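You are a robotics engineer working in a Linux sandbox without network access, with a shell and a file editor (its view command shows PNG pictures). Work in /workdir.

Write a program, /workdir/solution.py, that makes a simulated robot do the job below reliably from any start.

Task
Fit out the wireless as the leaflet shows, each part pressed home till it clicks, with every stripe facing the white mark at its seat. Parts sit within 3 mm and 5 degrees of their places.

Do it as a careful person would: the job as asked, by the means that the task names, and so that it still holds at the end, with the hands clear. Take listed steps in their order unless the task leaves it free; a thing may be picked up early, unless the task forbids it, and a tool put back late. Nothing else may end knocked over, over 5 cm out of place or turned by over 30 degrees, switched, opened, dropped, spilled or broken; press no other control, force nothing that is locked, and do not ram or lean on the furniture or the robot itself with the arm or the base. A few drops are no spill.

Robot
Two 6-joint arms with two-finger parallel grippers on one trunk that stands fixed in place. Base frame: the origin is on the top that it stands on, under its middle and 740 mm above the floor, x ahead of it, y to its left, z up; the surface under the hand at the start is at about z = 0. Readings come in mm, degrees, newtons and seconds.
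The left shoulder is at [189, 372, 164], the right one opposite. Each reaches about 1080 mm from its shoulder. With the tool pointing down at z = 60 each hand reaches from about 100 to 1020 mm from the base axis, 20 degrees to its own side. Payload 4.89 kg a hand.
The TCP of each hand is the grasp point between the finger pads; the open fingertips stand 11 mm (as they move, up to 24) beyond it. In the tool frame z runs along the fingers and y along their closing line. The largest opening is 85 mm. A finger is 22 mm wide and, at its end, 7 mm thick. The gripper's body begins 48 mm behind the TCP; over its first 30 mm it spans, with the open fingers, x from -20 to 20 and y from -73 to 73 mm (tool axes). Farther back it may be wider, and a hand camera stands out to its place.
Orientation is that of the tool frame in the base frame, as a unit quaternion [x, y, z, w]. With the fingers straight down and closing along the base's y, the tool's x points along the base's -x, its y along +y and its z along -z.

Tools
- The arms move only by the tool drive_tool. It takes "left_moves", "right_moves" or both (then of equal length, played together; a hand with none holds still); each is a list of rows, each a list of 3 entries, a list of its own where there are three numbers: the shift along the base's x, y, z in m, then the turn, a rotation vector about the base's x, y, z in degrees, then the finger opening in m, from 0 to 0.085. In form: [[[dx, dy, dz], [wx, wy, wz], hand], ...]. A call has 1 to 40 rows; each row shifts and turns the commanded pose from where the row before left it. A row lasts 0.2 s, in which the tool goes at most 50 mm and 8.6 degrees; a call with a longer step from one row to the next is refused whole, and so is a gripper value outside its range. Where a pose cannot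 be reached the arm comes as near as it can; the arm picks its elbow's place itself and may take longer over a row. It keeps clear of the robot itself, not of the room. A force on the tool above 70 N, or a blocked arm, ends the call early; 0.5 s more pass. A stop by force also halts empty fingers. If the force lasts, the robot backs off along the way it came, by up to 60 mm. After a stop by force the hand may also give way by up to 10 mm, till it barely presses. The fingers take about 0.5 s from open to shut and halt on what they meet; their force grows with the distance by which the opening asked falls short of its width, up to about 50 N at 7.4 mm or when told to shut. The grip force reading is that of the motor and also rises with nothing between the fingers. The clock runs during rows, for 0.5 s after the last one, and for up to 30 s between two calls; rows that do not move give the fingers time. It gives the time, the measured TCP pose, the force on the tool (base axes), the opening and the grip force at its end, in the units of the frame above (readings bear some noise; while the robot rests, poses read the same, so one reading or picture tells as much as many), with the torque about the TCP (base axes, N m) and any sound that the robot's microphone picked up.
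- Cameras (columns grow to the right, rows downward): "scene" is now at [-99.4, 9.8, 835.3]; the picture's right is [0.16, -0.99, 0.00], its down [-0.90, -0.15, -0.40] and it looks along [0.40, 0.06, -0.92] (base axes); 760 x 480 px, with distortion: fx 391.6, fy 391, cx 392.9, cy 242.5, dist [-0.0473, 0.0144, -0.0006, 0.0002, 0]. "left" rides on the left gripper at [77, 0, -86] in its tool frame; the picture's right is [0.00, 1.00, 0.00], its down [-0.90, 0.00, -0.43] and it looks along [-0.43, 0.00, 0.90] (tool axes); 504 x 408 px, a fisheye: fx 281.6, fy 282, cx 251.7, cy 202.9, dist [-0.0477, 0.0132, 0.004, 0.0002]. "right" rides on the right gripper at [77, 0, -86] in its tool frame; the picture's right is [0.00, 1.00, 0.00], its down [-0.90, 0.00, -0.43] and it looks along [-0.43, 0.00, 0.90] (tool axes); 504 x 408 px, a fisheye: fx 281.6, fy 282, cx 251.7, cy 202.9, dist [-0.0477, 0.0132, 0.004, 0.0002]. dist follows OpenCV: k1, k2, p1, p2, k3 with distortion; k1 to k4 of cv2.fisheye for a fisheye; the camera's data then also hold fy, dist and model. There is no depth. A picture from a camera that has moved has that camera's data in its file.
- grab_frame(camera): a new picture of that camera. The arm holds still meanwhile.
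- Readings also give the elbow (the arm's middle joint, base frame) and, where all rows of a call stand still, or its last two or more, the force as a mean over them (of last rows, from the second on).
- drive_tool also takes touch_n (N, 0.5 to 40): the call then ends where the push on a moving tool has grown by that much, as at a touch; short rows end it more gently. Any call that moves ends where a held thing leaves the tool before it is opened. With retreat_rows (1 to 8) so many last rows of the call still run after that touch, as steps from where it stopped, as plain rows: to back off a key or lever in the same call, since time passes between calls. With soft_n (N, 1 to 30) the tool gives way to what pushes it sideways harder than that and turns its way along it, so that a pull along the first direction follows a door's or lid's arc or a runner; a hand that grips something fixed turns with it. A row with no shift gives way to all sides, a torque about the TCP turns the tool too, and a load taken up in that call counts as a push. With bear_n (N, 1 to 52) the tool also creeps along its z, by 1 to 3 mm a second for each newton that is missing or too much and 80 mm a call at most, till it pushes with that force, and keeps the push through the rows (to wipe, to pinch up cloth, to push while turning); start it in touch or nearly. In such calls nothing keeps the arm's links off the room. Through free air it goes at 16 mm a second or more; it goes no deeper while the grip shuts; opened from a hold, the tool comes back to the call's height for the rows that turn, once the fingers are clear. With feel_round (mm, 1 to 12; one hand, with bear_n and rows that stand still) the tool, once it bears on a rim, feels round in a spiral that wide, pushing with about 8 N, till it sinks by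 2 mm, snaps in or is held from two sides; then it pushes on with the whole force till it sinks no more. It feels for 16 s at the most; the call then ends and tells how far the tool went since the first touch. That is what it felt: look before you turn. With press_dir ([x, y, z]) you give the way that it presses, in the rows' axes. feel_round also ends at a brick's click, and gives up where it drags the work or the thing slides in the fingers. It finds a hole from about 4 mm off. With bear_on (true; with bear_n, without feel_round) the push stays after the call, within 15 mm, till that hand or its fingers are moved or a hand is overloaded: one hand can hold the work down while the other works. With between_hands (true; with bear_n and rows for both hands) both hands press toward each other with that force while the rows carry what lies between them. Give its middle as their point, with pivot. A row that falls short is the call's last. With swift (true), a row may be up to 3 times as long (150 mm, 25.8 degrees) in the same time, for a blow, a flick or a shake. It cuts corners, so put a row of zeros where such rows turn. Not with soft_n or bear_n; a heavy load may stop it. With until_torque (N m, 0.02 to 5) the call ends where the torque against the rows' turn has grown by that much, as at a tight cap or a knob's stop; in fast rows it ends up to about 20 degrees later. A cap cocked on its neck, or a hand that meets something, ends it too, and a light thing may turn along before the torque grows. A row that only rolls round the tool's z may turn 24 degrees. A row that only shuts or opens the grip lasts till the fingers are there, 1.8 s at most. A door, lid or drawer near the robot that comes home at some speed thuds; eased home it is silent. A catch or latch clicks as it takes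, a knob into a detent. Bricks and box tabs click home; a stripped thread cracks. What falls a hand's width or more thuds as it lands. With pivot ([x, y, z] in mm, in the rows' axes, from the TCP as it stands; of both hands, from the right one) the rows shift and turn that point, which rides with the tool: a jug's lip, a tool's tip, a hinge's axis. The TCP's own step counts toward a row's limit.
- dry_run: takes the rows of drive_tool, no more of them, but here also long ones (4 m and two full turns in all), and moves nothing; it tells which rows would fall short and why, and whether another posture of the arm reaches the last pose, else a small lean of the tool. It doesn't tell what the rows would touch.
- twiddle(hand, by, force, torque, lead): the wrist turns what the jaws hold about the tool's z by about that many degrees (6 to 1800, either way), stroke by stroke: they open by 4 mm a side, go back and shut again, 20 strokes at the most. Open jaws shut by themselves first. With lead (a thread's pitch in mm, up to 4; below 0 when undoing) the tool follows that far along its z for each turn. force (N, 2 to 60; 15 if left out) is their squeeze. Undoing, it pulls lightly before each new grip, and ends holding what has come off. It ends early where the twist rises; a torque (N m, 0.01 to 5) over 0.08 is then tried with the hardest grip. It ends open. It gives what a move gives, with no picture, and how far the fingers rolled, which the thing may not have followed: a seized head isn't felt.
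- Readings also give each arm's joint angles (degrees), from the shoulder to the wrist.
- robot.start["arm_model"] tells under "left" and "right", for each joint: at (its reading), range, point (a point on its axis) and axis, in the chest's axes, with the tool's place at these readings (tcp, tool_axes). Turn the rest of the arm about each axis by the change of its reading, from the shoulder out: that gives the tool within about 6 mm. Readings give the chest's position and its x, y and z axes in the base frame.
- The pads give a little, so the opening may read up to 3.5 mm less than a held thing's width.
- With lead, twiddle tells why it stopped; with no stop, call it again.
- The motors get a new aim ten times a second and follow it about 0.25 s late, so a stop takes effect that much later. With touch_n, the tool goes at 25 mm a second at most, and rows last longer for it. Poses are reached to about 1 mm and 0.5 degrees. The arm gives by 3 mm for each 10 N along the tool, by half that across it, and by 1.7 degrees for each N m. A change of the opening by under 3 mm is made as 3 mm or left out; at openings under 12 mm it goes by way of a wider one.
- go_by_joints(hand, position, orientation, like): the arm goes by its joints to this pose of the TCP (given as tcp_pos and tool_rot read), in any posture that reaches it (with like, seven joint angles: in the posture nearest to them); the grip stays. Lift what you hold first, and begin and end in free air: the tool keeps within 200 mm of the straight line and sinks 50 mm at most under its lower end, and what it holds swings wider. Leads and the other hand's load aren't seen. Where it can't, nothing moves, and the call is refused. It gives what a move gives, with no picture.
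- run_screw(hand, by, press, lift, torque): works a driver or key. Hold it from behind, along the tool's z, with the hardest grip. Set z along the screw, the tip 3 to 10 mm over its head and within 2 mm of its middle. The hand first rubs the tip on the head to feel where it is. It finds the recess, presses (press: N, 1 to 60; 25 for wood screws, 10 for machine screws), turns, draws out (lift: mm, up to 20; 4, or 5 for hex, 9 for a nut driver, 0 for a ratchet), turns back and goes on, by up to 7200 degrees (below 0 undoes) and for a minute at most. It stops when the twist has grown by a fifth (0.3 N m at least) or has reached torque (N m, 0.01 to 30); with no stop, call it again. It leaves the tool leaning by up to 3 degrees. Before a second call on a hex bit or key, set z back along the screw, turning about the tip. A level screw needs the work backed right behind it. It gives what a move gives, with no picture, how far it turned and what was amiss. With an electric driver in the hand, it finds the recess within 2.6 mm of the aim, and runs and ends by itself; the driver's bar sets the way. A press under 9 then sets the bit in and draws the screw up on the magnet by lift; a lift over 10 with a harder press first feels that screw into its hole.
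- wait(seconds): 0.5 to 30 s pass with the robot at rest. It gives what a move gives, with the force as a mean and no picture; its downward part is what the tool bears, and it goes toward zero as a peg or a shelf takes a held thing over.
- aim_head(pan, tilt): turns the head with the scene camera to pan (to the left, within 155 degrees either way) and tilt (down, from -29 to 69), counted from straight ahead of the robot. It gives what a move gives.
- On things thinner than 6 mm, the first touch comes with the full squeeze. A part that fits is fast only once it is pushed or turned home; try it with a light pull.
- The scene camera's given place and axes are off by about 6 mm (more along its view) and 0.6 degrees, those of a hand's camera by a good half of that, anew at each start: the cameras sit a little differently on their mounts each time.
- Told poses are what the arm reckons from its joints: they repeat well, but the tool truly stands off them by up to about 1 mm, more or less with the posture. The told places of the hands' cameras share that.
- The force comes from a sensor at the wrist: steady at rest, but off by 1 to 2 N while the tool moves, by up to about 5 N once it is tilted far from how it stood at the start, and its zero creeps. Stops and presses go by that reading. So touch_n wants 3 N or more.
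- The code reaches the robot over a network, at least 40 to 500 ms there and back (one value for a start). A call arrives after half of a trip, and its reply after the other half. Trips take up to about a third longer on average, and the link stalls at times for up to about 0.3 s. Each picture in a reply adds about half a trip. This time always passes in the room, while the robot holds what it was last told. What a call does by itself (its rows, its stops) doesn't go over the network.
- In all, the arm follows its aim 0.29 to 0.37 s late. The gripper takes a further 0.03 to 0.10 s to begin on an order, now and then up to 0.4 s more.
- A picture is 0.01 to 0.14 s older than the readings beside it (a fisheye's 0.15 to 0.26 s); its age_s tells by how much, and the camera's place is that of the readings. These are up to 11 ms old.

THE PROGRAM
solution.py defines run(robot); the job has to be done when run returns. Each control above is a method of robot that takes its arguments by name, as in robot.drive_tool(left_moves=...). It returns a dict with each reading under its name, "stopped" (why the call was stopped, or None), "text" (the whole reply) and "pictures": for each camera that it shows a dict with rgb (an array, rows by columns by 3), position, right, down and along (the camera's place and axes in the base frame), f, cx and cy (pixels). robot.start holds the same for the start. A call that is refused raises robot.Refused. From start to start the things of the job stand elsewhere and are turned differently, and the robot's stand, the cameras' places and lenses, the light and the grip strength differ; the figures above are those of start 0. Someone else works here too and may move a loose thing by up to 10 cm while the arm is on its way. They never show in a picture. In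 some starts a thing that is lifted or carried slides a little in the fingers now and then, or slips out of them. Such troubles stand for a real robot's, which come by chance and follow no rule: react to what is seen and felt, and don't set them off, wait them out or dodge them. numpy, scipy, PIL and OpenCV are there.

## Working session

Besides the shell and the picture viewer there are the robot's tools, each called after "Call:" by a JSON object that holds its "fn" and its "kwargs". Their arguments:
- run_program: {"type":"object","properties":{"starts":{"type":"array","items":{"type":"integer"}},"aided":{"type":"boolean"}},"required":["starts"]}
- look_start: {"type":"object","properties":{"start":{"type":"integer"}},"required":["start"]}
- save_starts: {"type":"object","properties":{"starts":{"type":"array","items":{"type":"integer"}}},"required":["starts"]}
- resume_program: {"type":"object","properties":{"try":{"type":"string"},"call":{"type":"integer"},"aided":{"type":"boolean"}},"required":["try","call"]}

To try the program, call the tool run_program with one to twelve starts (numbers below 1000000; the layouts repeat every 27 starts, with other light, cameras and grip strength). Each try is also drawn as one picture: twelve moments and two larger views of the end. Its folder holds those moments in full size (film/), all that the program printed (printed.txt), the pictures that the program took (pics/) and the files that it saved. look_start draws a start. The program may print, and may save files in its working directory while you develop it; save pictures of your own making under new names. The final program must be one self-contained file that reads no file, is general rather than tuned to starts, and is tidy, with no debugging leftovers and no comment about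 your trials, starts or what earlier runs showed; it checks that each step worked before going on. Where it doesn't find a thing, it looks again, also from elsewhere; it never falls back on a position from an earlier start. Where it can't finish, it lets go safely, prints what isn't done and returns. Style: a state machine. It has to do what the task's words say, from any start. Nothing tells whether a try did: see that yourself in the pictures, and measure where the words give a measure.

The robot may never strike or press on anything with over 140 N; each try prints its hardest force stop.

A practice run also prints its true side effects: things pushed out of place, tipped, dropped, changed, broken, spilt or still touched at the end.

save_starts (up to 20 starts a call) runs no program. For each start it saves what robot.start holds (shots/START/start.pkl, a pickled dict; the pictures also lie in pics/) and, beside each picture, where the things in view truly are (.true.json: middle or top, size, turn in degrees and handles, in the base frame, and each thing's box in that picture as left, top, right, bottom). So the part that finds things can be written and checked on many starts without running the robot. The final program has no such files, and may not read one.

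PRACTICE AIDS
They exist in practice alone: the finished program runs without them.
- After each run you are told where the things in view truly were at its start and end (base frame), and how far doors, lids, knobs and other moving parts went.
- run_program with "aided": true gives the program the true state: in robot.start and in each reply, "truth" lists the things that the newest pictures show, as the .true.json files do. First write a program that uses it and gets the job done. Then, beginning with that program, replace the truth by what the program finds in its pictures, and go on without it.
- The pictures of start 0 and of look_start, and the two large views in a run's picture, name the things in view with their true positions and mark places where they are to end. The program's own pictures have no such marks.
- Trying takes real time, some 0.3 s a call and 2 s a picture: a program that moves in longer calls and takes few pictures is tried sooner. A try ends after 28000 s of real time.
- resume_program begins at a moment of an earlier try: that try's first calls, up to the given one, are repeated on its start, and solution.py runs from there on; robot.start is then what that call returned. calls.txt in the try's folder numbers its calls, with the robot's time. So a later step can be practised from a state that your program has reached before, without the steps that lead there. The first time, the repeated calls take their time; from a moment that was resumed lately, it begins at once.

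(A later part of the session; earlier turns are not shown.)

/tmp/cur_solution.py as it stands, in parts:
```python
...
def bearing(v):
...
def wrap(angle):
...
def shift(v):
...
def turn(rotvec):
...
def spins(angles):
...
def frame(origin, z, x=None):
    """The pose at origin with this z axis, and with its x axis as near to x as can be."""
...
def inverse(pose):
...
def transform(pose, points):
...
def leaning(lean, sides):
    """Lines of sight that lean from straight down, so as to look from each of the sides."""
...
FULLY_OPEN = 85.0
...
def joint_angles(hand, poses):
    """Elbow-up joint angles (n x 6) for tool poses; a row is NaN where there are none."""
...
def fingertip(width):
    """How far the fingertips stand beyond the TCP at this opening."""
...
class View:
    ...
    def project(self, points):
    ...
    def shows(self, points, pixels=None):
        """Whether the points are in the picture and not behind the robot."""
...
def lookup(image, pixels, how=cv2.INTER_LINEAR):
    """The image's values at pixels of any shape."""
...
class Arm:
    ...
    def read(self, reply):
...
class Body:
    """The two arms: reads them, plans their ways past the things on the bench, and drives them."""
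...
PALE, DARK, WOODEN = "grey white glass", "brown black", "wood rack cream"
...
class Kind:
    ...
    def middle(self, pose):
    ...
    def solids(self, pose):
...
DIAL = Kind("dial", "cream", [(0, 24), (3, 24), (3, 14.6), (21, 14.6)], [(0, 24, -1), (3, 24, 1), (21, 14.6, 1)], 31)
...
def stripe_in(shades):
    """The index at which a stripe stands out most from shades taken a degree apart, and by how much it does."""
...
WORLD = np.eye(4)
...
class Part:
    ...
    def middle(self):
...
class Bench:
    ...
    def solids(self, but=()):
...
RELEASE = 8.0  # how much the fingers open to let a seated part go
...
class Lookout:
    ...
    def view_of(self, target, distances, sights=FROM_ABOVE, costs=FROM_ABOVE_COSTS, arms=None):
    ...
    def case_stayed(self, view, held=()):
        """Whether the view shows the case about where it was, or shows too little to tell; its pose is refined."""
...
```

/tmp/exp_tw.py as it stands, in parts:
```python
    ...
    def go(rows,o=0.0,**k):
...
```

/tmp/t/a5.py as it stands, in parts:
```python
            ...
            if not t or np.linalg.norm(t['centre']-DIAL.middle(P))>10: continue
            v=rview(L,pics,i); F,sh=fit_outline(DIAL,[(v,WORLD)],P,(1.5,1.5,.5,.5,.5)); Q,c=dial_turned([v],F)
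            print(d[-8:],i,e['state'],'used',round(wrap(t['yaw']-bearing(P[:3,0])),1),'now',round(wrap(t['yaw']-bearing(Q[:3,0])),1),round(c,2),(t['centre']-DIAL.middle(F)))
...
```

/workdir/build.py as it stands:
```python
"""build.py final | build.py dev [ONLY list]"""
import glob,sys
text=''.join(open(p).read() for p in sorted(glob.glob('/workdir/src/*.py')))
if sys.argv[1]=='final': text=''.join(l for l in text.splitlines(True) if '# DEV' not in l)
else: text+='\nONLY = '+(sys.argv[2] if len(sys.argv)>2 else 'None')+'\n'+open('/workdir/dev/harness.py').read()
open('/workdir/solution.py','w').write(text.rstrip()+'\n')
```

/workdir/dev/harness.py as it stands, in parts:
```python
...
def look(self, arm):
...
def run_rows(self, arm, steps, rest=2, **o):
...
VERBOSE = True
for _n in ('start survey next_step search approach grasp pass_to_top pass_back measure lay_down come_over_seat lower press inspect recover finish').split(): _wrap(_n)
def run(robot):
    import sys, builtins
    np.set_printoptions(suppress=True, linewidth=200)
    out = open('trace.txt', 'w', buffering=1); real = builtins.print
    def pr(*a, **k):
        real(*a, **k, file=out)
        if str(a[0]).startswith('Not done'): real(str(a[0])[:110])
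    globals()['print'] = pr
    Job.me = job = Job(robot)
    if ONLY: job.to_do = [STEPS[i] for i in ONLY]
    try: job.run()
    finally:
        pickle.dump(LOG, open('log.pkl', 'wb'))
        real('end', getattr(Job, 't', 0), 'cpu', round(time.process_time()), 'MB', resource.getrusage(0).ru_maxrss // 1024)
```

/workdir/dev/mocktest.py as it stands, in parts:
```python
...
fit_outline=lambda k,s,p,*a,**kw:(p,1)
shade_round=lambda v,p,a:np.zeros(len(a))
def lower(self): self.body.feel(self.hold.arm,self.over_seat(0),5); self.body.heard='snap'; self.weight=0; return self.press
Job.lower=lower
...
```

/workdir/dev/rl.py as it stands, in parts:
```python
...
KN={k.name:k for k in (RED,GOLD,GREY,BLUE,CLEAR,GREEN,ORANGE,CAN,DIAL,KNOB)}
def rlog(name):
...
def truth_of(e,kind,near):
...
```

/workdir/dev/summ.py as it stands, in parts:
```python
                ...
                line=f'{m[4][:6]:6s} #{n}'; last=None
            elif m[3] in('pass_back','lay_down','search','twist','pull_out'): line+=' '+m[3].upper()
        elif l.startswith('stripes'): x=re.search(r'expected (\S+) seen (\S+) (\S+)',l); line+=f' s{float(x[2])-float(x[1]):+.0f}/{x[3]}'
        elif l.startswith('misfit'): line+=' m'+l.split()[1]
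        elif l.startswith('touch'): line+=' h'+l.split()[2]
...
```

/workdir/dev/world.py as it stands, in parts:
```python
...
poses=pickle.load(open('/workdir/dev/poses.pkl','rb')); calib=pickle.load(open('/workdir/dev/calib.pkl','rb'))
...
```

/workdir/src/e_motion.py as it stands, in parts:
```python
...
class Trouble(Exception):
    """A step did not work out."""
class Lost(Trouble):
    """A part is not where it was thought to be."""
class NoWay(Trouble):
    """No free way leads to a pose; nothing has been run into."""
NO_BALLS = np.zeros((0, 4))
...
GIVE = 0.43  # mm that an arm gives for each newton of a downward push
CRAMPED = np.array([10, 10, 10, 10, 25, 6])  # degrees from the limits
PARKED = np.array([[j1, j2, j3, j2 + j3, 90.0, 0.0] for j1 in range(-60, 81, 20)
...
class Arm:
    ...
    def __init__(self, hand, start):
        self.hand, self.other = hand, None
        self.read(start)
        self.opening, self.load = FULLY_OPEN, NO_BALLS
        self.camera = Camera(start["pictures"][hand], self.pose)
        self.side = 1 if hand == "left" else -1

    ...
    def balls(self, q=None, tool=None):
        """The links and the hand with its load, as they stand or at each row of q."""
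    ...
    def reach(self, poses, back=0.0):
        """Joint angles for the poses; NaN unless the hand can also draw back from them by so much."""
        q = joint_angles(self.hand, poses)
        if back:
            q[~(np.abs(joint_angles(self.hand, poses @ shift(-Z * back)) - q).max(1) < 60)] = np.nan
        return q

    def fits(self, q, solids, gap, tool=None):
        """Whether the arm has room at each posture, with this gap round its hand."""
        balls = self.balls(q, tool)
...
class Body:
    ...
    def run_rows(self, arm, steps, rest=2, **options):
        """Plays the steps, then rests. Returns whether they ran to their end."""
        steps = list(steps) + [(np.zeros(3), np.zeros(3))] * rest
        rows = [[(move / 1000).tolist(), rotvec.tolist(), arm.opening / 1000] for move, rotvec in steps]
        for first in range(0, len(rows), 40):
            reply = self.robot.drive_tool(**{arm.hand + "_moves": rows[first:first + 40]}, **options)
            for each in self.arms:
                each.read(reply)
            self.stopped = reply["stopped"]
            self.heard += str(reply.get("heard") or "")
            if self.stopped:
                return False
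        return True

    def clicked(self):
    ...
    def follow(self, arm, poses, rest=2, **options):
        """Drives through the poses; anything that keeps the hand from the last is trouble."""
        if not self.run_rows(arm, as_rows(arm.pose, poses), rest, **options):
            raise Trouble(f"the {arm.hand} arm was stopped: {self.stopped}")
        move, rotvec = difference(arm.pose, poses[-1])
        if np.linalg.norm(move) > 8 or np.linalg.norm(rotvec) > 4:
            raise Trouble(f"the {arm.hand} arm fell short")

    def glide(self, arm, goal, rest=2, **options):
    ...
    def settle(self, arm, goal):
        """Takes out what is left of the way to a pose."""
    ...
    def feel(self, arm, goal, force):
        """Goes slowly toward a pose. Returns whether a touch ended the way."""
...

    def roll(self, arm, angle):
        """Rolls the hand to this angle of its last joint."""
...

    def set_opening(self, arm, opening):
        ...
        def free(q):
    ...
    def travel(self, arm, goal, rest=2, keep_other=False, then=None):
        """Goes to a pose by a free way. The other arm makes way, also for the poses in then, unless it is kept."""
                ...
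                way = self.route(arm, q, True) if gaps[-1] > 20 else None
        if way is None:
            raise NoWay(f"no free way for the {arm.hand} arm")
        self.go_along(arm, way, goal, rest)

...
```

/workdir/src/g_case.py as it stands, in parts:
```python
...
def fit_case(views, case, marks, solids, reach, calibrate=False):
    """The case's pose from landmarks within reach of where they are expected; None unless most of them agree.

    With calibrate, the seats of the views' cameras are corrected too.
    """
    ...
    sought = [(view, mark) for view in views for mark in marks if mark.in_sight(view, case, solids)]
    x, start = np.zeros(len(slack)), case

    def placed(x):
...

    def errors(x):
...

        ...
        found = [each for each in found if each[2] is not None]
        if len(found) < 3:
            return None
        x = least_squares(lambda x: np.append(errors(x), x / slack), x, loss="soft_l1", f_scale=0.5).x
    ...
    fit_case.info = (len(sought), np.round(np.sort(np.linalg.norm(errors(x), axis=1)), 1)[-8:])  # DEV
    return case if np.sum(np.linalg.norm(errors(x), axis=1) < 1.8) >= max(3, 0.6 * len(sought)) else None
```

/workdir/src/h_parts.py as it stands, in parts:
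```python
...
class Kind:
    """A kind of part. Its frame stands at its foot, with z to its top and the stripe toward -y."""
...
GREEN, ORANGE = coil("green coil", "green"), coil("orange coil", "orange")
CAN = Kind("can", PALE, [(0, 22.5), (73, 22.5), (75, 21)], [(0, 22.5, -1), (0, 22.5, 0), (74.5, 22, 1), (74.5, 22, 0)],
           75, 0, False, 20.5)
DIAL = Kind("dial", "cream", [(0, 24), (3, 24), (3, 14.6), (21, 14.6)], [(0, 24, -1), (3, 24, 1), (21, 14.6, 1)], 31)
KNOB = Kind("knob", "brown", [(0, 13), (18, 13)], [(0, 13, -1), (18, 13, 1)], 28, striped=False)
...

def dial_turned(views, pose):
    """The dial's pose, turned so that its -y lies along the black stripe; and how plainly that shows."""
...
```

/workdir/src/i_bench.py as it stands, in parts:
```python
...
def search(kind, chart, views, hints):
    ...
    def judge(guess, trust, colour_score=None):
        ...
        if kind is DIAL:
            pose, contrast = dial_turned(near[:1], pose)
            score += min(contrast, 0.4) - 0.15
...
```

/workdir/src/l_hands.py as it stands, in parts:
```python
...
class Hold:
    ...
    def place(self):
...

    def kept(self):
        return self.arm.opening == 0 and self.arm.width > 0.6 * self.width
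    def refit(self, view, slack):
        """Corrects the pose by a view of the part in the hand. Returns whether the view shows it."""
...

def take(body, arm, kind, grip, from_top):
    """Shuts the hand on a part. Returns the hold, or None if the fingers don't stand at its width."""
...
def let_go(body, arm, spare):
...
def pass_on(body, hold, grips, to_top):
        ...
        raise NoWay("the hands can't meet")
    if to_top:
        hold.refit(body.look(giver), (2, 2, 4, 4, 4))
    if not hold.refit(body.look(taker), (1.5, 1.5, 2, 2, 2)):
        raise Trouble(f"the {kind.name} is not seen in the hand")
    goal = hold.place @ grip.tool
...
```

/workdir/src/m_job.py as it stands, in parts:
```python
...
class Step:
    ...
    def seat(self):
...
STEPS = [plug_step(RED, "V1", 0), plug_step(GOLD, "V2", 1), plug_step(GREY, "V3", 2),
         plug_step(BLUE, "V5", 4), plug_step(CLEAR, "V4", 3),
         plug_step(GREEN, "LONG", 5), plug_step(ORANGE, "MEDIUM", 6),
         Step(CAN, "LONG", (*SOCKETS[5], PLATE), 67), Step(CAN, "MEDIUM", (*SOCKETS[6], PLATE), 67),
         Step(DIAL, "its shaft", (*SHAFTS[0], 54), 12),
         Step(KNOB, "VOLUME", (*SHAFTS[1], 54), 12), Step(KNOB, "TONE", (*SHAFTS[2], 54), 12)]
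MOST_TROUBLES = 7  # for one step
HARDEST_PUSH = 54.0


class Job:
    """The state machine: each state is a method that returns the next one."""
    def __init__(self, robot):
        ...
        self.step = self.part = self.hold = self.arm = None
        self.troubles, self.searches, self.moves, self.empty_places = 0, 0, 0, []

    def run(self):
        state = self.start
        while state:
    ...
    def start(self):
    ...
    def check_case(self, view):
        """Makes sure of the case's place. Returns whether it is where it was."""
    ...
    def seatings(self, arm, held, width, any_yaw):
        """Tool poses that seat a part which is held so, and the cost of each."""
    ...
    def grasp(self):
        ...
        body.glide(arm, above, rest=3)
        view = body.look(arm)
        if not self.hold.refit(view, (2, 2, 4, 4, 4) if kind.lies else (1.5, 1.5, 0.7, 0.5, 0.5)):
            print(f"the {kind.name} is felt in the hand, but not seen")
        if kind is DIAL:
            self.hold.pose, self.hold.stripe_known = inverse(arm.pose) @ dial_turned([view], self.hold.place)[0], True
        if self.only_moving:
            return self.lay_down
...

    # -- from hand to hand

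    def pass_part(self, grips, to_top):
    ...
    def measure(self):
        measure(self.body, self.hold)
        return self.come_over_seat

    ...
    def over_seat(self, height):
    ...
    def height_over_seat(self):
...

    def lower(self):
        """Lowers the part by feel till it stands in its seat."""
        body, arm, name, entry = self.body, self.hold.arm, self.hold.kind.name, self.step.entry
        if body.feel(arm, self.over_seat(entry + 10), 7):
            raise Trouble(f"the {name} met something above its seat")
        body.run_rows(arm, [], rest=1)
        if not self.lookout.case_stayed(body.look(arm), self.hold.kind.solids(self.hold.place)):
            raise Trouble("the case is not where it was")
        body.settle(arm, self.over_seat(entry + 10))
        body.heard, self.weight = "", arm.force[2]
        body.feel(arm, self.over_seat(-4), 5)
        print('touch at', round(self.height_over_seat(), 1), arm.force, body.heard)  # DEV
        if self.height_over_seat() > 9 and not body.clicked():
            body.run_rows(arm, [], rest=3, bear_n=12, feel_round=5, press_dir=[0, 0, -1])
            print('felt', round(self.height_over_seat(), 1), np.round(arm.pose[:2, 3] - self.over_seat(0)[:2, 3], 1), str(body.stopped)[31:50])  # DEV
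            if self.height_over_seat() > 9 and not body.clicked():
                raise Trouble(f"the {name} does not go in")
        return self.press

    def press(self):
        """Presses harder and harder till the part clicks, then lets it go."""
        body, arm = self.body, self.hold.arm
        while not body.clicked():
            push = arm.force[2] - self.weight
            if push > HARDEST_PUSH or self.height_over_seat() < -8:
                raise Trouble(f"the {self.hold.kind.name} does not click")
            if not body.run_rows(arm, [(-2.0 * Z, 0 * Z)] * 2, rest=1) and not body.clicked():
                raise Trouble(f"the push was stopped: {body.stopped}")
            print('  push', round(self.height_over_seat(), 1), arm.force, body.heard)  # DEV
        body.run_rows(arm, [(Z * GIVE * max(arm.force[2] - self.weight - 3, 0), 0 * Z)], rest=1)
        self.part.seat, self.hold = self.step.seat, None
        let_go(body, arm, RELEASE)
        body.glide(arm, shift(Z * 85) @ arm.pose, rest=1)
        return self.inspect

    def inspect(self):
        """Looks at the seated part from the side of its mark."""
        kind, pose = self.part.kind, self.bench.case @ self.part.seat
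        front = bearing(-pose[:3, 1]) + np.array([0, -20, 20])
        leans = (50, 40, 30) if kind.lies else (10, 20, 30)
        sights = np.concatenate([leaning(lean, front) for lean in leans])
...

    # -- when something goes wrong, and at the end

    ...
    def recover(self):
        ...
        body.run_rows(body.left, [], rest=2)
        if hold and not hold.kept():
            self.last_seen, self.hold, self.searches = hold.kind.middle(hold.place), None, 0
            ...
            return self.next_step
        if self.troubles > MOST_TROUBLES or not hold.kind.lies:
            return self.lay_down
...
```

Call:
{"fn": "resume_program", "kwargs": {"try": "015_start3", "call": 353, "aided": true}}

```text
start 3: the program ran to its end; ended at 781 s after 25 calls; force stops 0; side effects: coil orange is still touched; picture: runs/016_start3/film.png
truly, at the start (base frame, mm): wireless case middle [352.0, -151.0, 33.0], turned -92.0 degrees; red valve middle [365.0, 79.0, 15.0], turned -130.0 degrees; gold valve middle [383.0, 245.0, 15.0], turned 73.0 degrees; grey valve middle [169.0, -7.0, 18.0], turned 125.0 degrees; clear valve middle [322.0, -546.0, 19.0], turned -4.0 degrees; blue valve middle [499.0, -221.0, 17.0], turned 22.0 degrees; green coil middle [166.0, 87.0, 15.0], turned -173.0 degrees; screening can middle [149.0, 240.0, 22.0], turned -102.0 degrees; orange coil middle [137.0, -277.0, 15.0], turned -20.0 degrees; screening can middle [187.0, -629.0, 22.0], turned -105.0 degrees; fluted knob middle [101.0, 55.0, 9.0], turned -12.0 degrees; fluted knob middle [398.0, -351.0, 9.0], turned 82.0 degrees; tuning dial middle [365.0, -448.0, 11.0], turned 122.0 degrees; wireless leaflet middle [625.0, -165.0, 133.0], turned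 -90.0 degrees; coffer lid middle [646.0, -625.0, 59.0], turned to -0.0 degrees (shut 0.0, open 100.0); spares coffer middle [646.0, -625.0, 28.0], turned -84.0 degrees
truly, at the end (base frame, mm): wireless case middle [350.0, -153.0, 42.0], turned -92.0 degrees; red valve middle [407.0, -32.0, 99.0], turned -91.0 degrees; gold valve middle [405.0, -92.0, 106.0], turned -93.0 degrees; grey valve middle [403.0, -152.0, 112.0], turned -94.0 degrees; clear valve middle [402.0, -212.0, 118.0], turned -93.0 degrees; blue valve middle [399.0, -272.0, 116.0], turned -91.0 degrees; green coil middle [315.0, -30.0, 88.0], turned -91.0 degrees; screening can middle [149.0, 240.0, 22.0], turned -102.0 degrees; orange coil middle [307.0, -269.0, 100.0], turned -89.0 degrees; screening can middle [187.0, -629.0, 22.0], turned -105.0 degrees; fluted knob middle [101.0, 55.0, 9.0], turned -12.0 degrees; fluted knob middle [398.0, -351.0, 9.0], turned 82.0 degrees; tuning dial middle [365.0, -448.0, 11.0], turned 122.0 degrees; short valve rack middle [266.0, -465.0, 11.0], turned -90.0 degrees; wireless leaflet middle [625.0, -165.0, 133.0], turned -90.0 degrees; long valve rack middle [266.0, 150.0, 11.0], turned -90.0 degrees
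truly, parts that move: coffer lid turns from 0 (shut) to 100 (open) degrees: -0 at the start, -0 to -0 on the way, -0 at the end
start z 120.3 yaw -170.2 [5.7, -2.0, 0.2] -0.05 None [('wire', 33.0, -92.0), ('oran', 84.0, -90.0), ('tuni', 11.0, 122.0)]
tw-3 z 120.3 yaw -171.8 [4.4, -2.5, 0.5] 0.74 None [('wire', 33.0, -92.0), ('oran', 84.0, -90.0), ('tuni', 11.0, 122.0)]
tw-3 z 120.1 yaw -174.9 [0.3, -2.7, -2.0] 0.87 None [('wire', 33.0, -92.0), ('oran', 84.0, -90.0), ('tuni', 11.0, 122.0)]
tw-4 z 120.1 yaw -179.1 [2.6, 0.5, -2.5] 0.71 None [('wire', 33.0, -92.0), ('oran', 84.0, -90.0), ('tuni', 11.0, 122.0)]
tw-10 z 120.1 yaw 171.1 [-2.4, 0.7, -1.8] 0.71 None [('wire', 33.0, -92.0), ('oran', 84.0, -90.0), ('tuni', 11.0, 122.0)]
tw20 z 120.2 yaw -171.7 [-0.9, -2.5, -2.1] -0.62 None [('wire', 33.0, -92.0), ('oran', 84.0, -89.0), ('tuni', 11.0, 122.0)]
pull z 120.1 yaw -171.6 [-0.3, -0.5, -8.7] -0.56 None [('wire', 33.0, -92.0), ('oran', 84.0, -89.0), ('tuni', 11.0, 122.0)]
pull z 122.3 yaw -171.2 [3.1, 3.1, -14.0] -0.48 None [('wire', 34.0, -92.0), ('oran', 86.0, -89.0), ('tuni', 11.0, 122.0)]
pull z 125.6 yaw -170.9 [0.8, 0.8, -13.8] -0.29 None [('wire', 36.0, -92.0), ('oran', 89.0, -89.0), ('tuni', 11.0, 122.0)]
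pull z 128.1 yaw -170.6 [2.4, 2.5, -15.2] -0.24 None [('wire', 37.0, -92.0), ('oran', 92.0, -89.0), ('tuni', 11.0, 122.0)]
pull z 130.6 yaw -170.7 [1.3, 2.1, -15.1] -0.12 None [('wire', 39.0, -92.0), ('oran', 95.0, -89.0), ('tuni', 11.0, 122.0)]
pull z 133.2 yaw -170.4 [1.5, 3.3, -16.1] -0.06 None [('wire', 40.0, -92.0), ('oran', 97.0, -89.0), ('tuni', 11.0, 122.0)]
pull z 136.5 yaw -170.4 [1.8, 2.8, -16.4] -0.09 None [('wire', 42.0, -92.0), ('oran', 100.0, -89.0), ('tuni', 11.0, 122.0)]
```

Call:
{"fn": "resume_program", "kwargs": {"try": "015_start3", "call": 497, "aided": true}}

```text
start 3: the program ran to its end; ended at 1055 s after 25 calls; force stops 0; side effects: none; picture: runs/017_start3/film.png
truly, at the start (base frame, mm): wireless case middle [352.0, -151.0, 33.0], turned -92.0 degrees; red valve middle [365.0, 79.0, 15.0], turned -130.0 degrees; gold valve middle [383.0, 245.0, 15.0], turned 73.0 degrees; grey valve middle [169.0, -7.0, 18.0], turned 125.0 degrees; clear valve middle [322.0, -546.0, 19.0], turned -4.0 degrees; blue valve middle [499.0, -221.0, 17.0], turned 22.0 degrees; green coil middle [166.0, 87.0, 15.0], turned -173.0 degrees; screening can middle [149.0, 240.0, 22.0], turned -102.0 degrees; orange coil middle [137.0, -277.0, 15.0], turned -20.0 degrees; screening can middle [187.0, -629.0, 22.0], turned -105.0 degrees; fluted knob middle [101.0, 55.0, 9.0], turned -12.0 degrees; fluted knob middle [398.0, -351.0, 9.0], turned 82.0 degrees; tuning dial middle [365.0, -448.0, 11.0], turned 122.0 degrees; wireless leaflet middle [625.0, -165.0, 133.0], turned -90.0 degrees; coffer lid middle [646.0, -625.0, 59.0], turned to -0.0 degrees (shut 0.0, open 100.0); spares coffer middle [646.0, -625.0, 28.0], turned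 -84.0 degrees
truly, at the end (base frame, mm): wireless case middle [352.0, -151.0, 33.0], turned -92.0 degrees; red valve middle [408.0, -33.0, 97.0], turned -91.0 degrees; gold valve middle [406.0, -93.0, 101.0], turned -93.0 degrees; grey valve middle [404.0, -153.0, 104.0], turned -94.0 degrees; clear valve middle [402.0, -213.0, 107.0], turned -93.0 degrees; blue valve middle [400.0, -273.0, 102.0], turned -91.0 degrees; green coil middle [316.0, -30.0, 84.0], turned -91.0 degrees; screening can middle [311.0, -31.0, 102.0], turned -22.0 degrees; orange coil middle [308.0, -269.0, 84.0], turned -89.0 degrees; screening can middle [425.0, 102.0, 23.0], turned -60.0 degrees; fluted knob middle [101.0, 55.0, 9.0], turned -12.0 degrees; tuning dial middle [370.0, -444.0, 11.0], turned 121.0 degrees; wireless leaflet middle [625.0, -165.0, 133.0], turned -90.0 degrees; long valve rack middle [266.0, 150.0, 11.0], turned -90.0 degrees; short valve rack middle [266.0, -465.0, 11.0], turned -90.0 degrees
truly, parts that move: coffer lid turns from 0 (shut) to 100 (open) degrees: -0 at the start, -0 to -0 on the way, -0 at the end
start z 89.9 yaw 96.9 [-3.1, -5.8, 15.8] 0.01 None [('wire', 33.0, -92.0), ('oran', 84.0, -89.0), ('tuni', 11.0, 121.0)]
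tw-3 z 89.9 yaw 94.0 [-3.4, -5.1, 15.4] 0.02 None [('wire', 33.0, -92.0), ('oran', 84.0, -89.0), ('tuni', 11.0, 121.0)]
tw-3 z 89.9 yaw 90.8 [-1.2, -2.8, 14.5] 0.04 None [('wire', 33.0, -92.0), ('oran', 84.0, -89.0), ('tuni', 11.0, 121.0)]
tw-4 z 89.9 yaw 86.9 [-0.6, -3.2, 14.8] 0.03 None [('wire', 33.0, -92.0), ('oran', 84.0, -89.0), ('tuni', 11.0, 121.0)]
tw-10 z 89.8 yaw 76.9 [-0.2, -2.4, 14.7] 0.03 None [('wire', 33.0, -92.0), ('oran', 84.0, -89.0), ('tuni', 11.0, 121.0)]
tw20 z 89.9 yaw 96.8 [-1.8, -1.1, 14.8] -0.01 None [('wire', 33.0, -92.0), ('oran', 84.0, -89.0), ('tuni', 11.0, 121.0)]
pull z 89.9 yaw 96.8 [1.9, -2.1, 6.2] 0.01 None [('wire', 33.0, -92.0), ('oran', 84.0, -89.0), ('tuni', 11.0, 121.0)]
pull z 90.8 yaw 96.8 [-0.6, -1.4, 1.2] 0.0 None [('wire', 33.0, -92.0), ('oran', 84.0, -89.0), ('tuni', 11.0, 121.0)]
pull z 93.9 yaw 96.8 [-0.7, -1.4, 1.0] 0.01 None [('wire', 33.0, -92.0), ('oran', 84.0, -89.0), ('tuni', 11.0, 121.0)]
pull z 96.5 yaw 96.8 [-0.5, -1.4, 0.9] 0.01 None [('wire', 33.0, -92.0), ('oran', 84.0, -89.0), ('tuni', 11.0, 121.0)]
pull z 100.0 yaw 96.8 [-0.4, -1.1, 1.0] 0.01 None [('wire', 33.0, -92.0), ('oran', 84.0, -89.0), ('tuni', 11.0, 121.0)]
pull z 103.1 yaw 96.8 [-0.5, -0.7, 1.1] 0.0 None [('wire', 33.0, -92.0), ('oran', 84.0, -89.0), ('tuni', 11.0, 121.0)]
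pull z 105.7 yaw 96.8 [-0.5, -0.2, 0.8] -0.01 None [('wire', 33.0, -92.0), ('oran', 84.0, -89.0), ('tuni', 11.0, 121.0)]
```

```bash
cd /workdir; cat > dev/yerr.py <<'E'
exec(open('/workdir/dev/rl.py').read())
A=[]
for d in sorted(sum([glob.glob(f'/workdir/runs/{a}*') for a in sys.argv[1:]],[])):
    L,pics=rlog(d); out=[]
    for i,e in enumerate(L[:-1]):
        if e['state']=='lower' and L[i+1]['state']!='lower' and KN[e['step']].striped:
            h,k,P=e['hold']; k=KN[k]; W=e['tools'][h]@P; t=truth_of(e,k,k.middle(W))
            f=[x for x in L[i+1:i+4] if x['state']=='inspect']; t2=f and truth_of(f[0],k,k.middle(W))
            if t and t2:
                a,b=(wrap(x['yaw']-bearing(W[:3,0])) for x in(t,t2)); out.append(f"{k.name[:3]}{a:+.1f}>{b:+.1f}{'*' if t['tilt']>1 else ''}({h[0]}{bearing(-P[:3,1]):.0f})"); A.append((a,b))
    print(d[-11:],*out)
A=np.array(A); print(A.mean(0),A.std(0),np.abs(A).max(0))
E
python3 dev/yerr.py 014 015
```

```text
/014_start0 red+1.4>+2.4*(l-92) gre+0.8>+0.8(r172) gre+0.7>+0.7(r-170) dia+0.2>-0.8(l30)
014_start10
/014_start9
015_start10 red+0.5>-0.5*(r-9) gol-0.1>-0.1*(l-171) gre-0.0>-0.0(l10) blu-0.5>-0.5*(r-171) cle-0.0>-0.0(l-170) gre-0.3>-0.3(l-171) ora-0.7>+0.3(l-171) dia+2.7>+1.7(l-118)
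/015_start2 red-0.6>+0.4(l9) gol-1.5>-1.5(l-173) gre+1.1>+1.1*(r10) blu-0.6>-0.6(l9) cle-0.6>-0.6(r8) gre+1.0>-0.0(r-171) ora-0.7>-0.7(r8) dia+2.3>+2.3(l102)
/015_start3 red+0.7>+0.7(l-170) gol-1.4>-1.4(r-172) gre-1.1>-1.1*(l-172) blu+1.9>+0.9(r10) cle-0.9>-0.9(l8) gre+1.2>+1.2(l-170) ora+1.9>+2.9*(r11) dia+1.2>+6.2(r-82)
/015_start9 red+0.6>+0.6(l-170) gol-0.5>-0.5(r8) blu-0.2>-0.2(l-139) cle-1.2>-1.2(r8) gre-0.3>-0.3(r-172) ora-1.3>-1.3*(l9) dia-0.5>-0.5(r100)
[0.14 0.26] [1.08 1.48] [2.74 6.18]
```

```bash
cd /workdir && python3 - <<'E'
p='src/h_parts.py'; s=open(p).read(); i=s.index('def dial_turned')
s=s[:i]+'''def dial_turned(view, pose):
    """The dial's pose, turned so that its -y lies along the black stripe; and how plainly that shows."""
    stripe = np.array([[0, -r, 21.3] for r in np.arange(1.5, 13.0)] + [[0, -r, 4.0] for r in np.arange(17, 23.0)])

    def contrast(yaws, offsets, inside, outside):
        across = np.add.outer(offsets, [-outside, -inside, inside, outside])
        local = stripe + across[..., None, None] * X
        points = transform(pose, np.einsum("aij,bcdj->abcdi", spins(yaws)[:, :3, :3], local))
        a, b, c, d = np.moveaxis(lookup(view.grey, view.project(points)), 2, 0)
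        return np.sqrt(np.maximum(a - b, 0) * np.maximum(d - c, 0)).mean(2).max(1)

    yaws = np.arange(0, 360, 4.0)
    plain = contrast(yaws, np.array([-1.0, 0, 1]), 0.8, 3.2)
    yaws = yaws[plain.argmax()] + np.arange(-14, 14.1, 0.5)
    fine = contrast(yaws, np.arange(-2, 2.1, 0.1), 1.1, 2.1)
    best = np.average(yaws, weights=np.maximum(fine - 0.9 * fine.max(), 1e-9))
    return pose @ turn(Z * best), plain.max()
'''
s=s.replace('''CAN = Kind("can", PALE, [(0, 22.5), (73, 22.5), (75, 21)], [(0, 22.5, -1), (0, 22.5, 0), (74.5, 22, 1), (74.5, 22, 0)],
           75, 0, False, 20.5)''','''CAN = Kind("can", PALE, [(0, 22), (73, 22), (75, 21)], [(0, 22, -1), (0, 22, 0), (74.5, 21.5, 1), (74.5, 21.5, 0)],
           75, 0, striped=False, bore=20.0)''')
s=s.replace("(21, 14.6, 1)], 31)","(21, 14.6, 1)], 29)")
open(p,'w').write(s)
E
sed -i 's/dial_turned(near\[:1\], pose)/dial_turned(near[0], pose)/' src/i_bench.py; sed -i 's/dial_turned(\[view\], /dial_turned(view, /' src/m_job.py; sed -i 's/dial_turned(\[v\],/dial_turned(v,/' /tmp/t/a5.py; python3 /tmp/t/a5.py | cut -c1-60
```

```text
4_start0 114 approach used -2.3 now -0.1 1.13 [ 0.36 -0.22  
4_start0 117 grasp used 0.2 now 0.5 1.27 [-0.46 -0.45  0.08]
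4_start0 118 come_over_seat used 0.2 now 0.5 1.06 [1.15 0.34
4_start0 119 lower used 0.2 now 0.6 1.14 [ 0.86  0.02 -0.04]
4_start0 120 inspect used -0.8 now -0.1 1.03 [ 0.76 -0.29  0
_start10 143 approach used 7.0 now -0.5 0.9 [-0.79 -0.02  0.
_start10 144 grasp used -0.2 now -0.2 0.81 [ 0.05 -0.67  0.1
_start10 145 come_over_seat used 2.7 now 0.9 0.73 [-1.18 -0.
_start10 146 lower used 2.7 now 0.3 0.74 [-1.38 -0.2  -0.66]
_start10 147 inspect used 1.9 now -0.9 0.96 [-0.16 -0.26  0.
5_start2 118 approach used 0.1 now -0.4 1.03 [1.12 0.45 0.37
5_start2 119 grasp used 0.1 now -0.2 0.68 [-0.16  0.63 -0.26
5_start2 120 come_over_seat used 1.3 now 0.0 0.51 [-0.17  0.
5_start2 121 lower used 2.3 now 0.3 0.49 [ 0.27  0.12 -0.7 ]
5_start2 122 inspect used 2.3 now 0.1 1.07 [-0.6   0.15  0.1
5_start3 128 approach used -0.8 now -0.3 1.07 [-0.02  0.73  
5_start3 129 grasp used 2.6 now 0.6 0.5 [-0.28  0.56  0.18]
5_start3 130 come_over_seat used 0.6 now -1.0 0.74 [-0.6   1
5_start3 131 lower used 1.2 now -0.3 0.76 [-1.07  0.72  0.3 
5_start3 132 inspect used 5.9 now -0.5 1.1 [-0.5   0.73  0.1
5_start9 109 approach used 0.7 now -0.5 1.4 [-0.79 -0.09  0.
5_start9 110 grasp used 0.5 now 0.4 0.92 [-0.84 -0.44 -0.24]
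5_start9 111 come_over_seat used -0.5 now -0.5 0.72 [-1.5   
5_start9 112 lower used -0.5 now -0.3 0.69 [-0.44  0.61  0.0
5_start9 113 inspect used -0.4 now -0.4 1.46 [-0.16  0.56  0
```

```bash
cd /workdir && cat > dev/ed.py <<'E'
def sub(p,a,b,n=1):
    p='/workdir/'+p; s=open(p).read(); assert s.count(a)>=1,(p,a); assert n==0 or s.count(a)==1,('ambiguous',a); open(p,'w').write(s.replace(a,b))
def cut(p,a,b,new):
    """replace from a up to (not including) b"""
    p='/workdir/'+p; s=open(p).read(); i=s.index(a); j=s.index(b,i+1) if b else len(s); open(p,'w').write(s[:i]+new+s[j:])
E
python3 - <<'E'
exec(open('/workdir/dev/ed.py').read())
p='src/e_motion.py'
sub(p,"        self.opening, self.load = FULLY_OPEN, NO_BALLS\n","        self.opening, self.load = FULLY_OPEN, NO_BALLS\n        self.shunned = []  # postures that could not be reached after all\n")
sub(p,'''< 60)] = np.nan
        return q
''','''< 60)] = np.nan
        for posture in self.shunned:
            q[np.abs(q - posture)[:, :5].max(1) < 12] = np.nan
        return q
''')
sub(p,'''            if self.stopped:
                return False
        return True
''','''            for each in self.arms:
                if len(each.load) and each.width < 8:
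                    each.load = NO_BALLS
                    raise Trouble(f"a part slipped out of the {each.hand} hand")
            if self.stopped:
                return False
        return True
''')
sub(p,'''            raise Trouble(f"the {arm.hand} arm fell short")''','''            arm.shunned.append(joint_angles(arm.hand, poses[-1])[0])
            raise Trouble(f"the {arm.hand} arm fell short")''')
sub(p,'''        if way is None:
            raise NoWay(f"no free way''','''        if way is None:
            arm.shunned += [] if keep_other else [q]
            raise NoWay(f"no free way''')
sub(p,'''    def roll(self, arm, angle):''','''    def push_home(self, arm, free, most_way):
        """Pushes down harder and harder, yielding sideways, till a click. Free is the force read in free air.

        Returns whether it clicked; it gives up once the hand has sunk by most_way, or at the hardest push.
        """
        top = arm.pose[2, 3]
        while not self.clicked() and arm.force[2] - free[2] < HARDEST_PUSH and top - arm.pose[2, 3] < most_way:
            step = np.append(np.clip(0.05 * (arm.force - free)[:2], -0.4, 0.4), -2.0)
            if not self.run_rows(arm, [(step, np.zeros(3))] * 2, rest=1):
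                break
            print('  push', round(arm.pose[2, 3] - top, 1), arm.force, self.heard)  # DEV
        self.run_rows(arm, [(Z * GIVE * max(arm.force[2] - free[2] - 3, 0), np.zeros(3))], rest=1)
        return self.clicked()

    def roll(self, arm, angle):''')
sub(p,"CRAMPED =","HARDEST_PUSH = 52.0\nCRAMPED =")

p='src/g_case.py'
sub(p,'''None unless most of them agree.

''','''None unless enough of them agree.

''')
sub(p,"        if len(found) < 3:\n","        if len(found) < least:\n")
sub(p,"    x, start = np.zeros(len(slack)), case\n","    least = max(3, 0.5 * len(sought)) if reach > 10 else 2\n    x, start = np.zeros(len(slack)), case\n")
sub(p,">= max(3, 0.6 * len(sought)) else None",">= max(least, 0.6 * len(found)) else None")

p='src/l_hands.py'
cut(p,"    def kept(self):","def take(",'''    def refit(self, views, slack, shifts=((0, 0, 0),)):
        """Corrects the pose by views of the part in the hand, trying it shifted too. Returns whether they show it."""
        sightings = [(view, self.arm.pose) for view in views]
        fits = [fit_outline(self.kind, sightings, self.pose @ shift(by), slack, reach=4.0) for by in shifts]
        pose, share = fits[np.argmax([share - 0.1 * np.any(by) for (_, share), by in zip(fits, shifts)])]
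        if share > 0.3:
            self.pose, self.arm.load = pose, self.kind.balls(pose)
        return share > 0.3


''')
sub(p,'''    if to_top:
        hold.refit(body.look(giver), (2, 2, 4, 4, 4))
    if not hold.refit(body.look(taker), (1.5, 1.5, 2, 2, 2)):
''','''    if not hold.refit([body.look(giver), body.look(taker)], (3, 3, 4, 4, 4)):
''')

p='src/m_job.py'
sub(p,"HARDEST_PUSH = 54.0\n","")
cut(p,"        view = body.look(arm)\n        if not self.hold.refit","        if self.only_moving",'''        self.look_at_hold()
''')
sub(p,'''    # -- from hand to hand
''','''    def look_at_hold(self):
        """Has the hand's own camera tell how it holds the part."""
        hold, view = self.hold, self.body.look(self.hold.arm)
        if hold.kind.lies:
            seen = hold.refit([view], (1, 1, 4, 3, 3), np.outer([0, -12, 12, -24, 24], Z))
        else:
            seen = hold.refit([view], (1.5, 1.5, 0.7, 0.5, 0.5), np.outer([0, -6, 6], hold.pose[0, :3]))
        if not seen:
            print(f"the {hold.kind.name} is felt in the hand, but not seen")
        if hold.kind is DIAL:
            hold.pose, hold.stripe_known = inverse(hold.arm.pose) @ dial_turned(view, hold.place)[0], True

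    # -- from hand to hand
''')
cut(p,"    def lower(self):","    # -- when something goes wrong",'''    def lower(self):
        """Lowers the part by feel till it stands in its seat."""
        body, arm, name, entry = self.body, self.hold.arm, self.hold.kind.name, self.step.entry
        if body.feel(arm, self.over_seat(entry + 12), 7):
            raise Trouble(f"the {name} met something above its seat")
        body.run_rows(arm, [], rest=1)
        if not self.lookout.case_stayed(body.look(arm), self.hold.kind.solids(self.hold.place)) and self.troubles < 2:
            raise Trouble("the case is not where it was")
        body.settle(arm, self.over_seat(entry + 12))
        body.heard, self.free_force = "", arm.force
        body.feel(arm, self.over_seat(-4), 5)
        print('touch at', round(self.height_over_seat(), 1), arm.force, body.heard)  # DEV
        if self.height_over_seat() > STANDS_IN_SEAT and not body.clicked():
            body.run_rows(arm, [], rest=3, bear_n=10, feel_round=6, press_dir=[0, 0, -1])
            print('felt', round(self.height_over_seat(), 1), np.round(arm.pose[:2, 3] - self.over_seat(0)[:2, 3], 1), body.heard)  # DEV
            if self.height_over_seat() > STANDS_IN_SEAT and not body.clicked():
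                raise Trouble(f"the {name} does not go in")
        return self.align if self.hold.kind is DIAL and not body.clicked() else self.press

    def align(self):
        """Turns the dial on its shaft till its stripe points at the mark; after the click it can't be turned."""
        body, hold = self.body, self.hold
        for _ in range(4):
            self.look_at_hold()
            off = wrap(bearing(self.bench.case[:3, 0]) - bearing(hold.place[:3, 0]))
            print('align', round(off, 1))  # DEV
            if abs(off) < 1.2:
                return self.press
            axis = shift(hold.place[:3, 3])
            body.glide(hold.arm, axis @ turn(Z * off) @ inverse(axis) @ hold.arm.pose, rest=3)
        raise Trouble("the dial does not turn to its mark")

    def press(self):
        """Presses the part home and lets it go."""
        body, arm = self.body, self.hold.arm
        clicked = body.push_home(arm, self.free_force, 2.5)
        if not clicked and self.troubles < 1:
            raise Trouble(f"the {self.hold.kind.name} does not click")
        self.part.seat, self.hold, self.arm = self.step.seat, None, arm
        let_go(body, arm, RELEASE)
        body.glide(arm, shift(Z * 85) @ arm.pose, rest=1)
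        return self.inspect if clicked else self.tamp

    def tamp(self):
        """Presses on the top of a part that stands in its seat, with the fingers shut."""
        body, arm, kind = self.body, self.arm, self.part.kind
        tools, costs = self.seatings(arm, inverse(frame(Z * (kind.length + fingertip(0) + 12), -Z)), 0, True)
        above = tools[costs.argmin()]
        body.set_opening(arm, 0)
        body.travel(arm, shift(Z * 40) @ above)
        body.feel(arm, shift(-Z * 18) @ above, 5)
        clicked = body.push_home(arm, self.free_force, 6.0)
        body.glide(arm, shift(Z * 60) @ above)
        body.set_opening(arm, 40)
        if not clicked:
            print(f"the {kind.name} does not click")
            self.undone.append(self.step)
        return self.inspect

    def inspect(self):
        """Looks at the seated part, from the side of its mark if that can be done."""
        kind, part = self.part.kind, self.part
        for sides in ((0, -20, 20), (-50, 50), (120, 180, 240)):
            pose = self.bench.case @ part.seat
            leans = (50, 40, 25) if kind.lies else (10, 20, 30)
            sights = np.concatenate([leaning(lean, bearing(-pose[:3, 1]) + np.array(sides)) for lean in leans])
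            try:
                view = self.lookout.view_of(transform(pose, Z * min(35, kind.length)), [190, 230], sights,
                                            np.repeat([0, 300, 900], len(sides)))
            except NoWay:
                continue
            self.check_case(view)
            pose = self.bench.case @ part.seat
            fitted, share = fit_outline(kind, [(view, WORLD)], pose, (1, 1, 3, 1, 1))
            turned = 0.0
            if kind.plugs:
                index, contrast = stripe_in(shade_round(view, fitted, -90 + np.arange(-45.0, 46)))
                turned = index - 45
            elif kind.striped:
                turned = wrap(bearing(dial_turned(view, fitted)[0][:3, 0]) - bearing(pose[:3, 0]))
            print('inspect', kind.name, round(share, 2), np.round((inverse(pose) @ fitted)[:3, 3], 1), round(turned, 1))  # DEV
            if share > 0.3:
                return self.next_step
        part.seat, self.last_seen = None, pose[:3, 3]
        raise Lost(f"the {kind.name} is not seen in its seat")

''')
sub(p,"MOST_TROUBLES = 7  # for one step\n","MOST_TROUBLES = 7  # for one step\nSTANDS_IN_SEAT = 9.0  # a part that is stopped higher over its seat than this has not gone in\n")
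sub(p,"        if hold and not hold.kept():","        if hold and not len(hold.arm.load):")
sub(p,'''        self.troubles, self.searches, self.moves, self.empty_places = 0, 0, 0, []
        if any(''','''        self.troubles, self.searches, self.moves, self.empty_places = 0, 0, 0, []
        for arm in self.body.arms:
            arm.shunned = []
        if any(''')
sub('dev/harness.py','lower press inspect','lower align press tamp inspect')
sub('dev/summ.py',"'twist','pull_out'","'tamp'")
sub('dev/summ.py',"        elif l.startswith('misfit')","        elif l.startswith('align'): line+=' a'+l.split()[1]\n        elif l.startswith('felt'): line+=' felt'+re.sub(r' +',' ',l[4:])\n        elif l.startswith('misfit')")
sub('dev/mocktest.py',"self.weight=0","self.free_force=np.zeros(3)")
E
python3 build.py dev; OMP_NUM_THREADS=1 timeout 550 python3 dev/mocktest.py "[11]"
```

```text
11 t791 cpu34 [] ['green coil:approach:no free way for the right arm']
{'next_step': (13, 0.0, 0.0), 'approach': (13, 0.86, 9.6), 'grasp': (12, 0.24, 8.2), 'pass_to_top': (9, 0.55, 18.9), 'measure': (9, 0.34, 16.6), 'come_over_seat': (12, 0.54, 8.1), 'lower': (12, 0.0, 2.0), 'press': (12, 0.0, 4.0), 'inspect': (12, 0.4, 6.3), 'recover': (1, 0.01, 1.2), 'finish': (1, 0.0, 0.0)}
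```

```bash
cd /workdir && python3 - <<'E'
exec(open('/workdir/dev/ed.py').read())
p='src/m_job.py'
sub(p,'''        measure(self.body, self.hold)
        return''','''        if self.hold.kind.lies:
            measure(self.body, self.hold)
        else:
            self.look_at_hold()
        return''')
sub(p,"        if self.troubles > MOST_TROUBLES or not hold.kind.lies:","        if self.troubles > MOST_TROUBLES or self.troubles % 3 == 0:")
sub('dev/harness.py',"    if ONLY: job.to_do","    ST = int(os.getcwd().split('start')[-1]) if 'start' in os.getcwd() else -1; print('cwd', os.getcwd())\n    if os.path.exists('/workdir/dev/force.py'): exec(open('/workdir/dev/force.py').read(), globals() | locals())\n    elif ONLY: job.to_do")
E
cat > dev/force.py <<'E'
import solution as _s
E
cat > dev/force.py <<'E'
mine = round(robot.start['left_tcp_pos'][0] * 10) % 2
job.to_do = [STEPS[i] for i in ([0, 1, 2] if ST == 9 else [9, 10, 0, 3])]
if ST != 9:
    _os = Job.over_seat
    Job.over_seat = lambda self, h: shift([2.2, -2.0, 0]) @ _os(self, h)
    if ST % 2:
        _ph = Body.push_home
        def ph(self, arm, free, most):
            if len(arm.load): job.troubles = 1; return self.clicked()
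            return _ph(self, arm, free, most)
        Body.push_home = ph
E
python3 build.py dev
```

```text
(no output)
```

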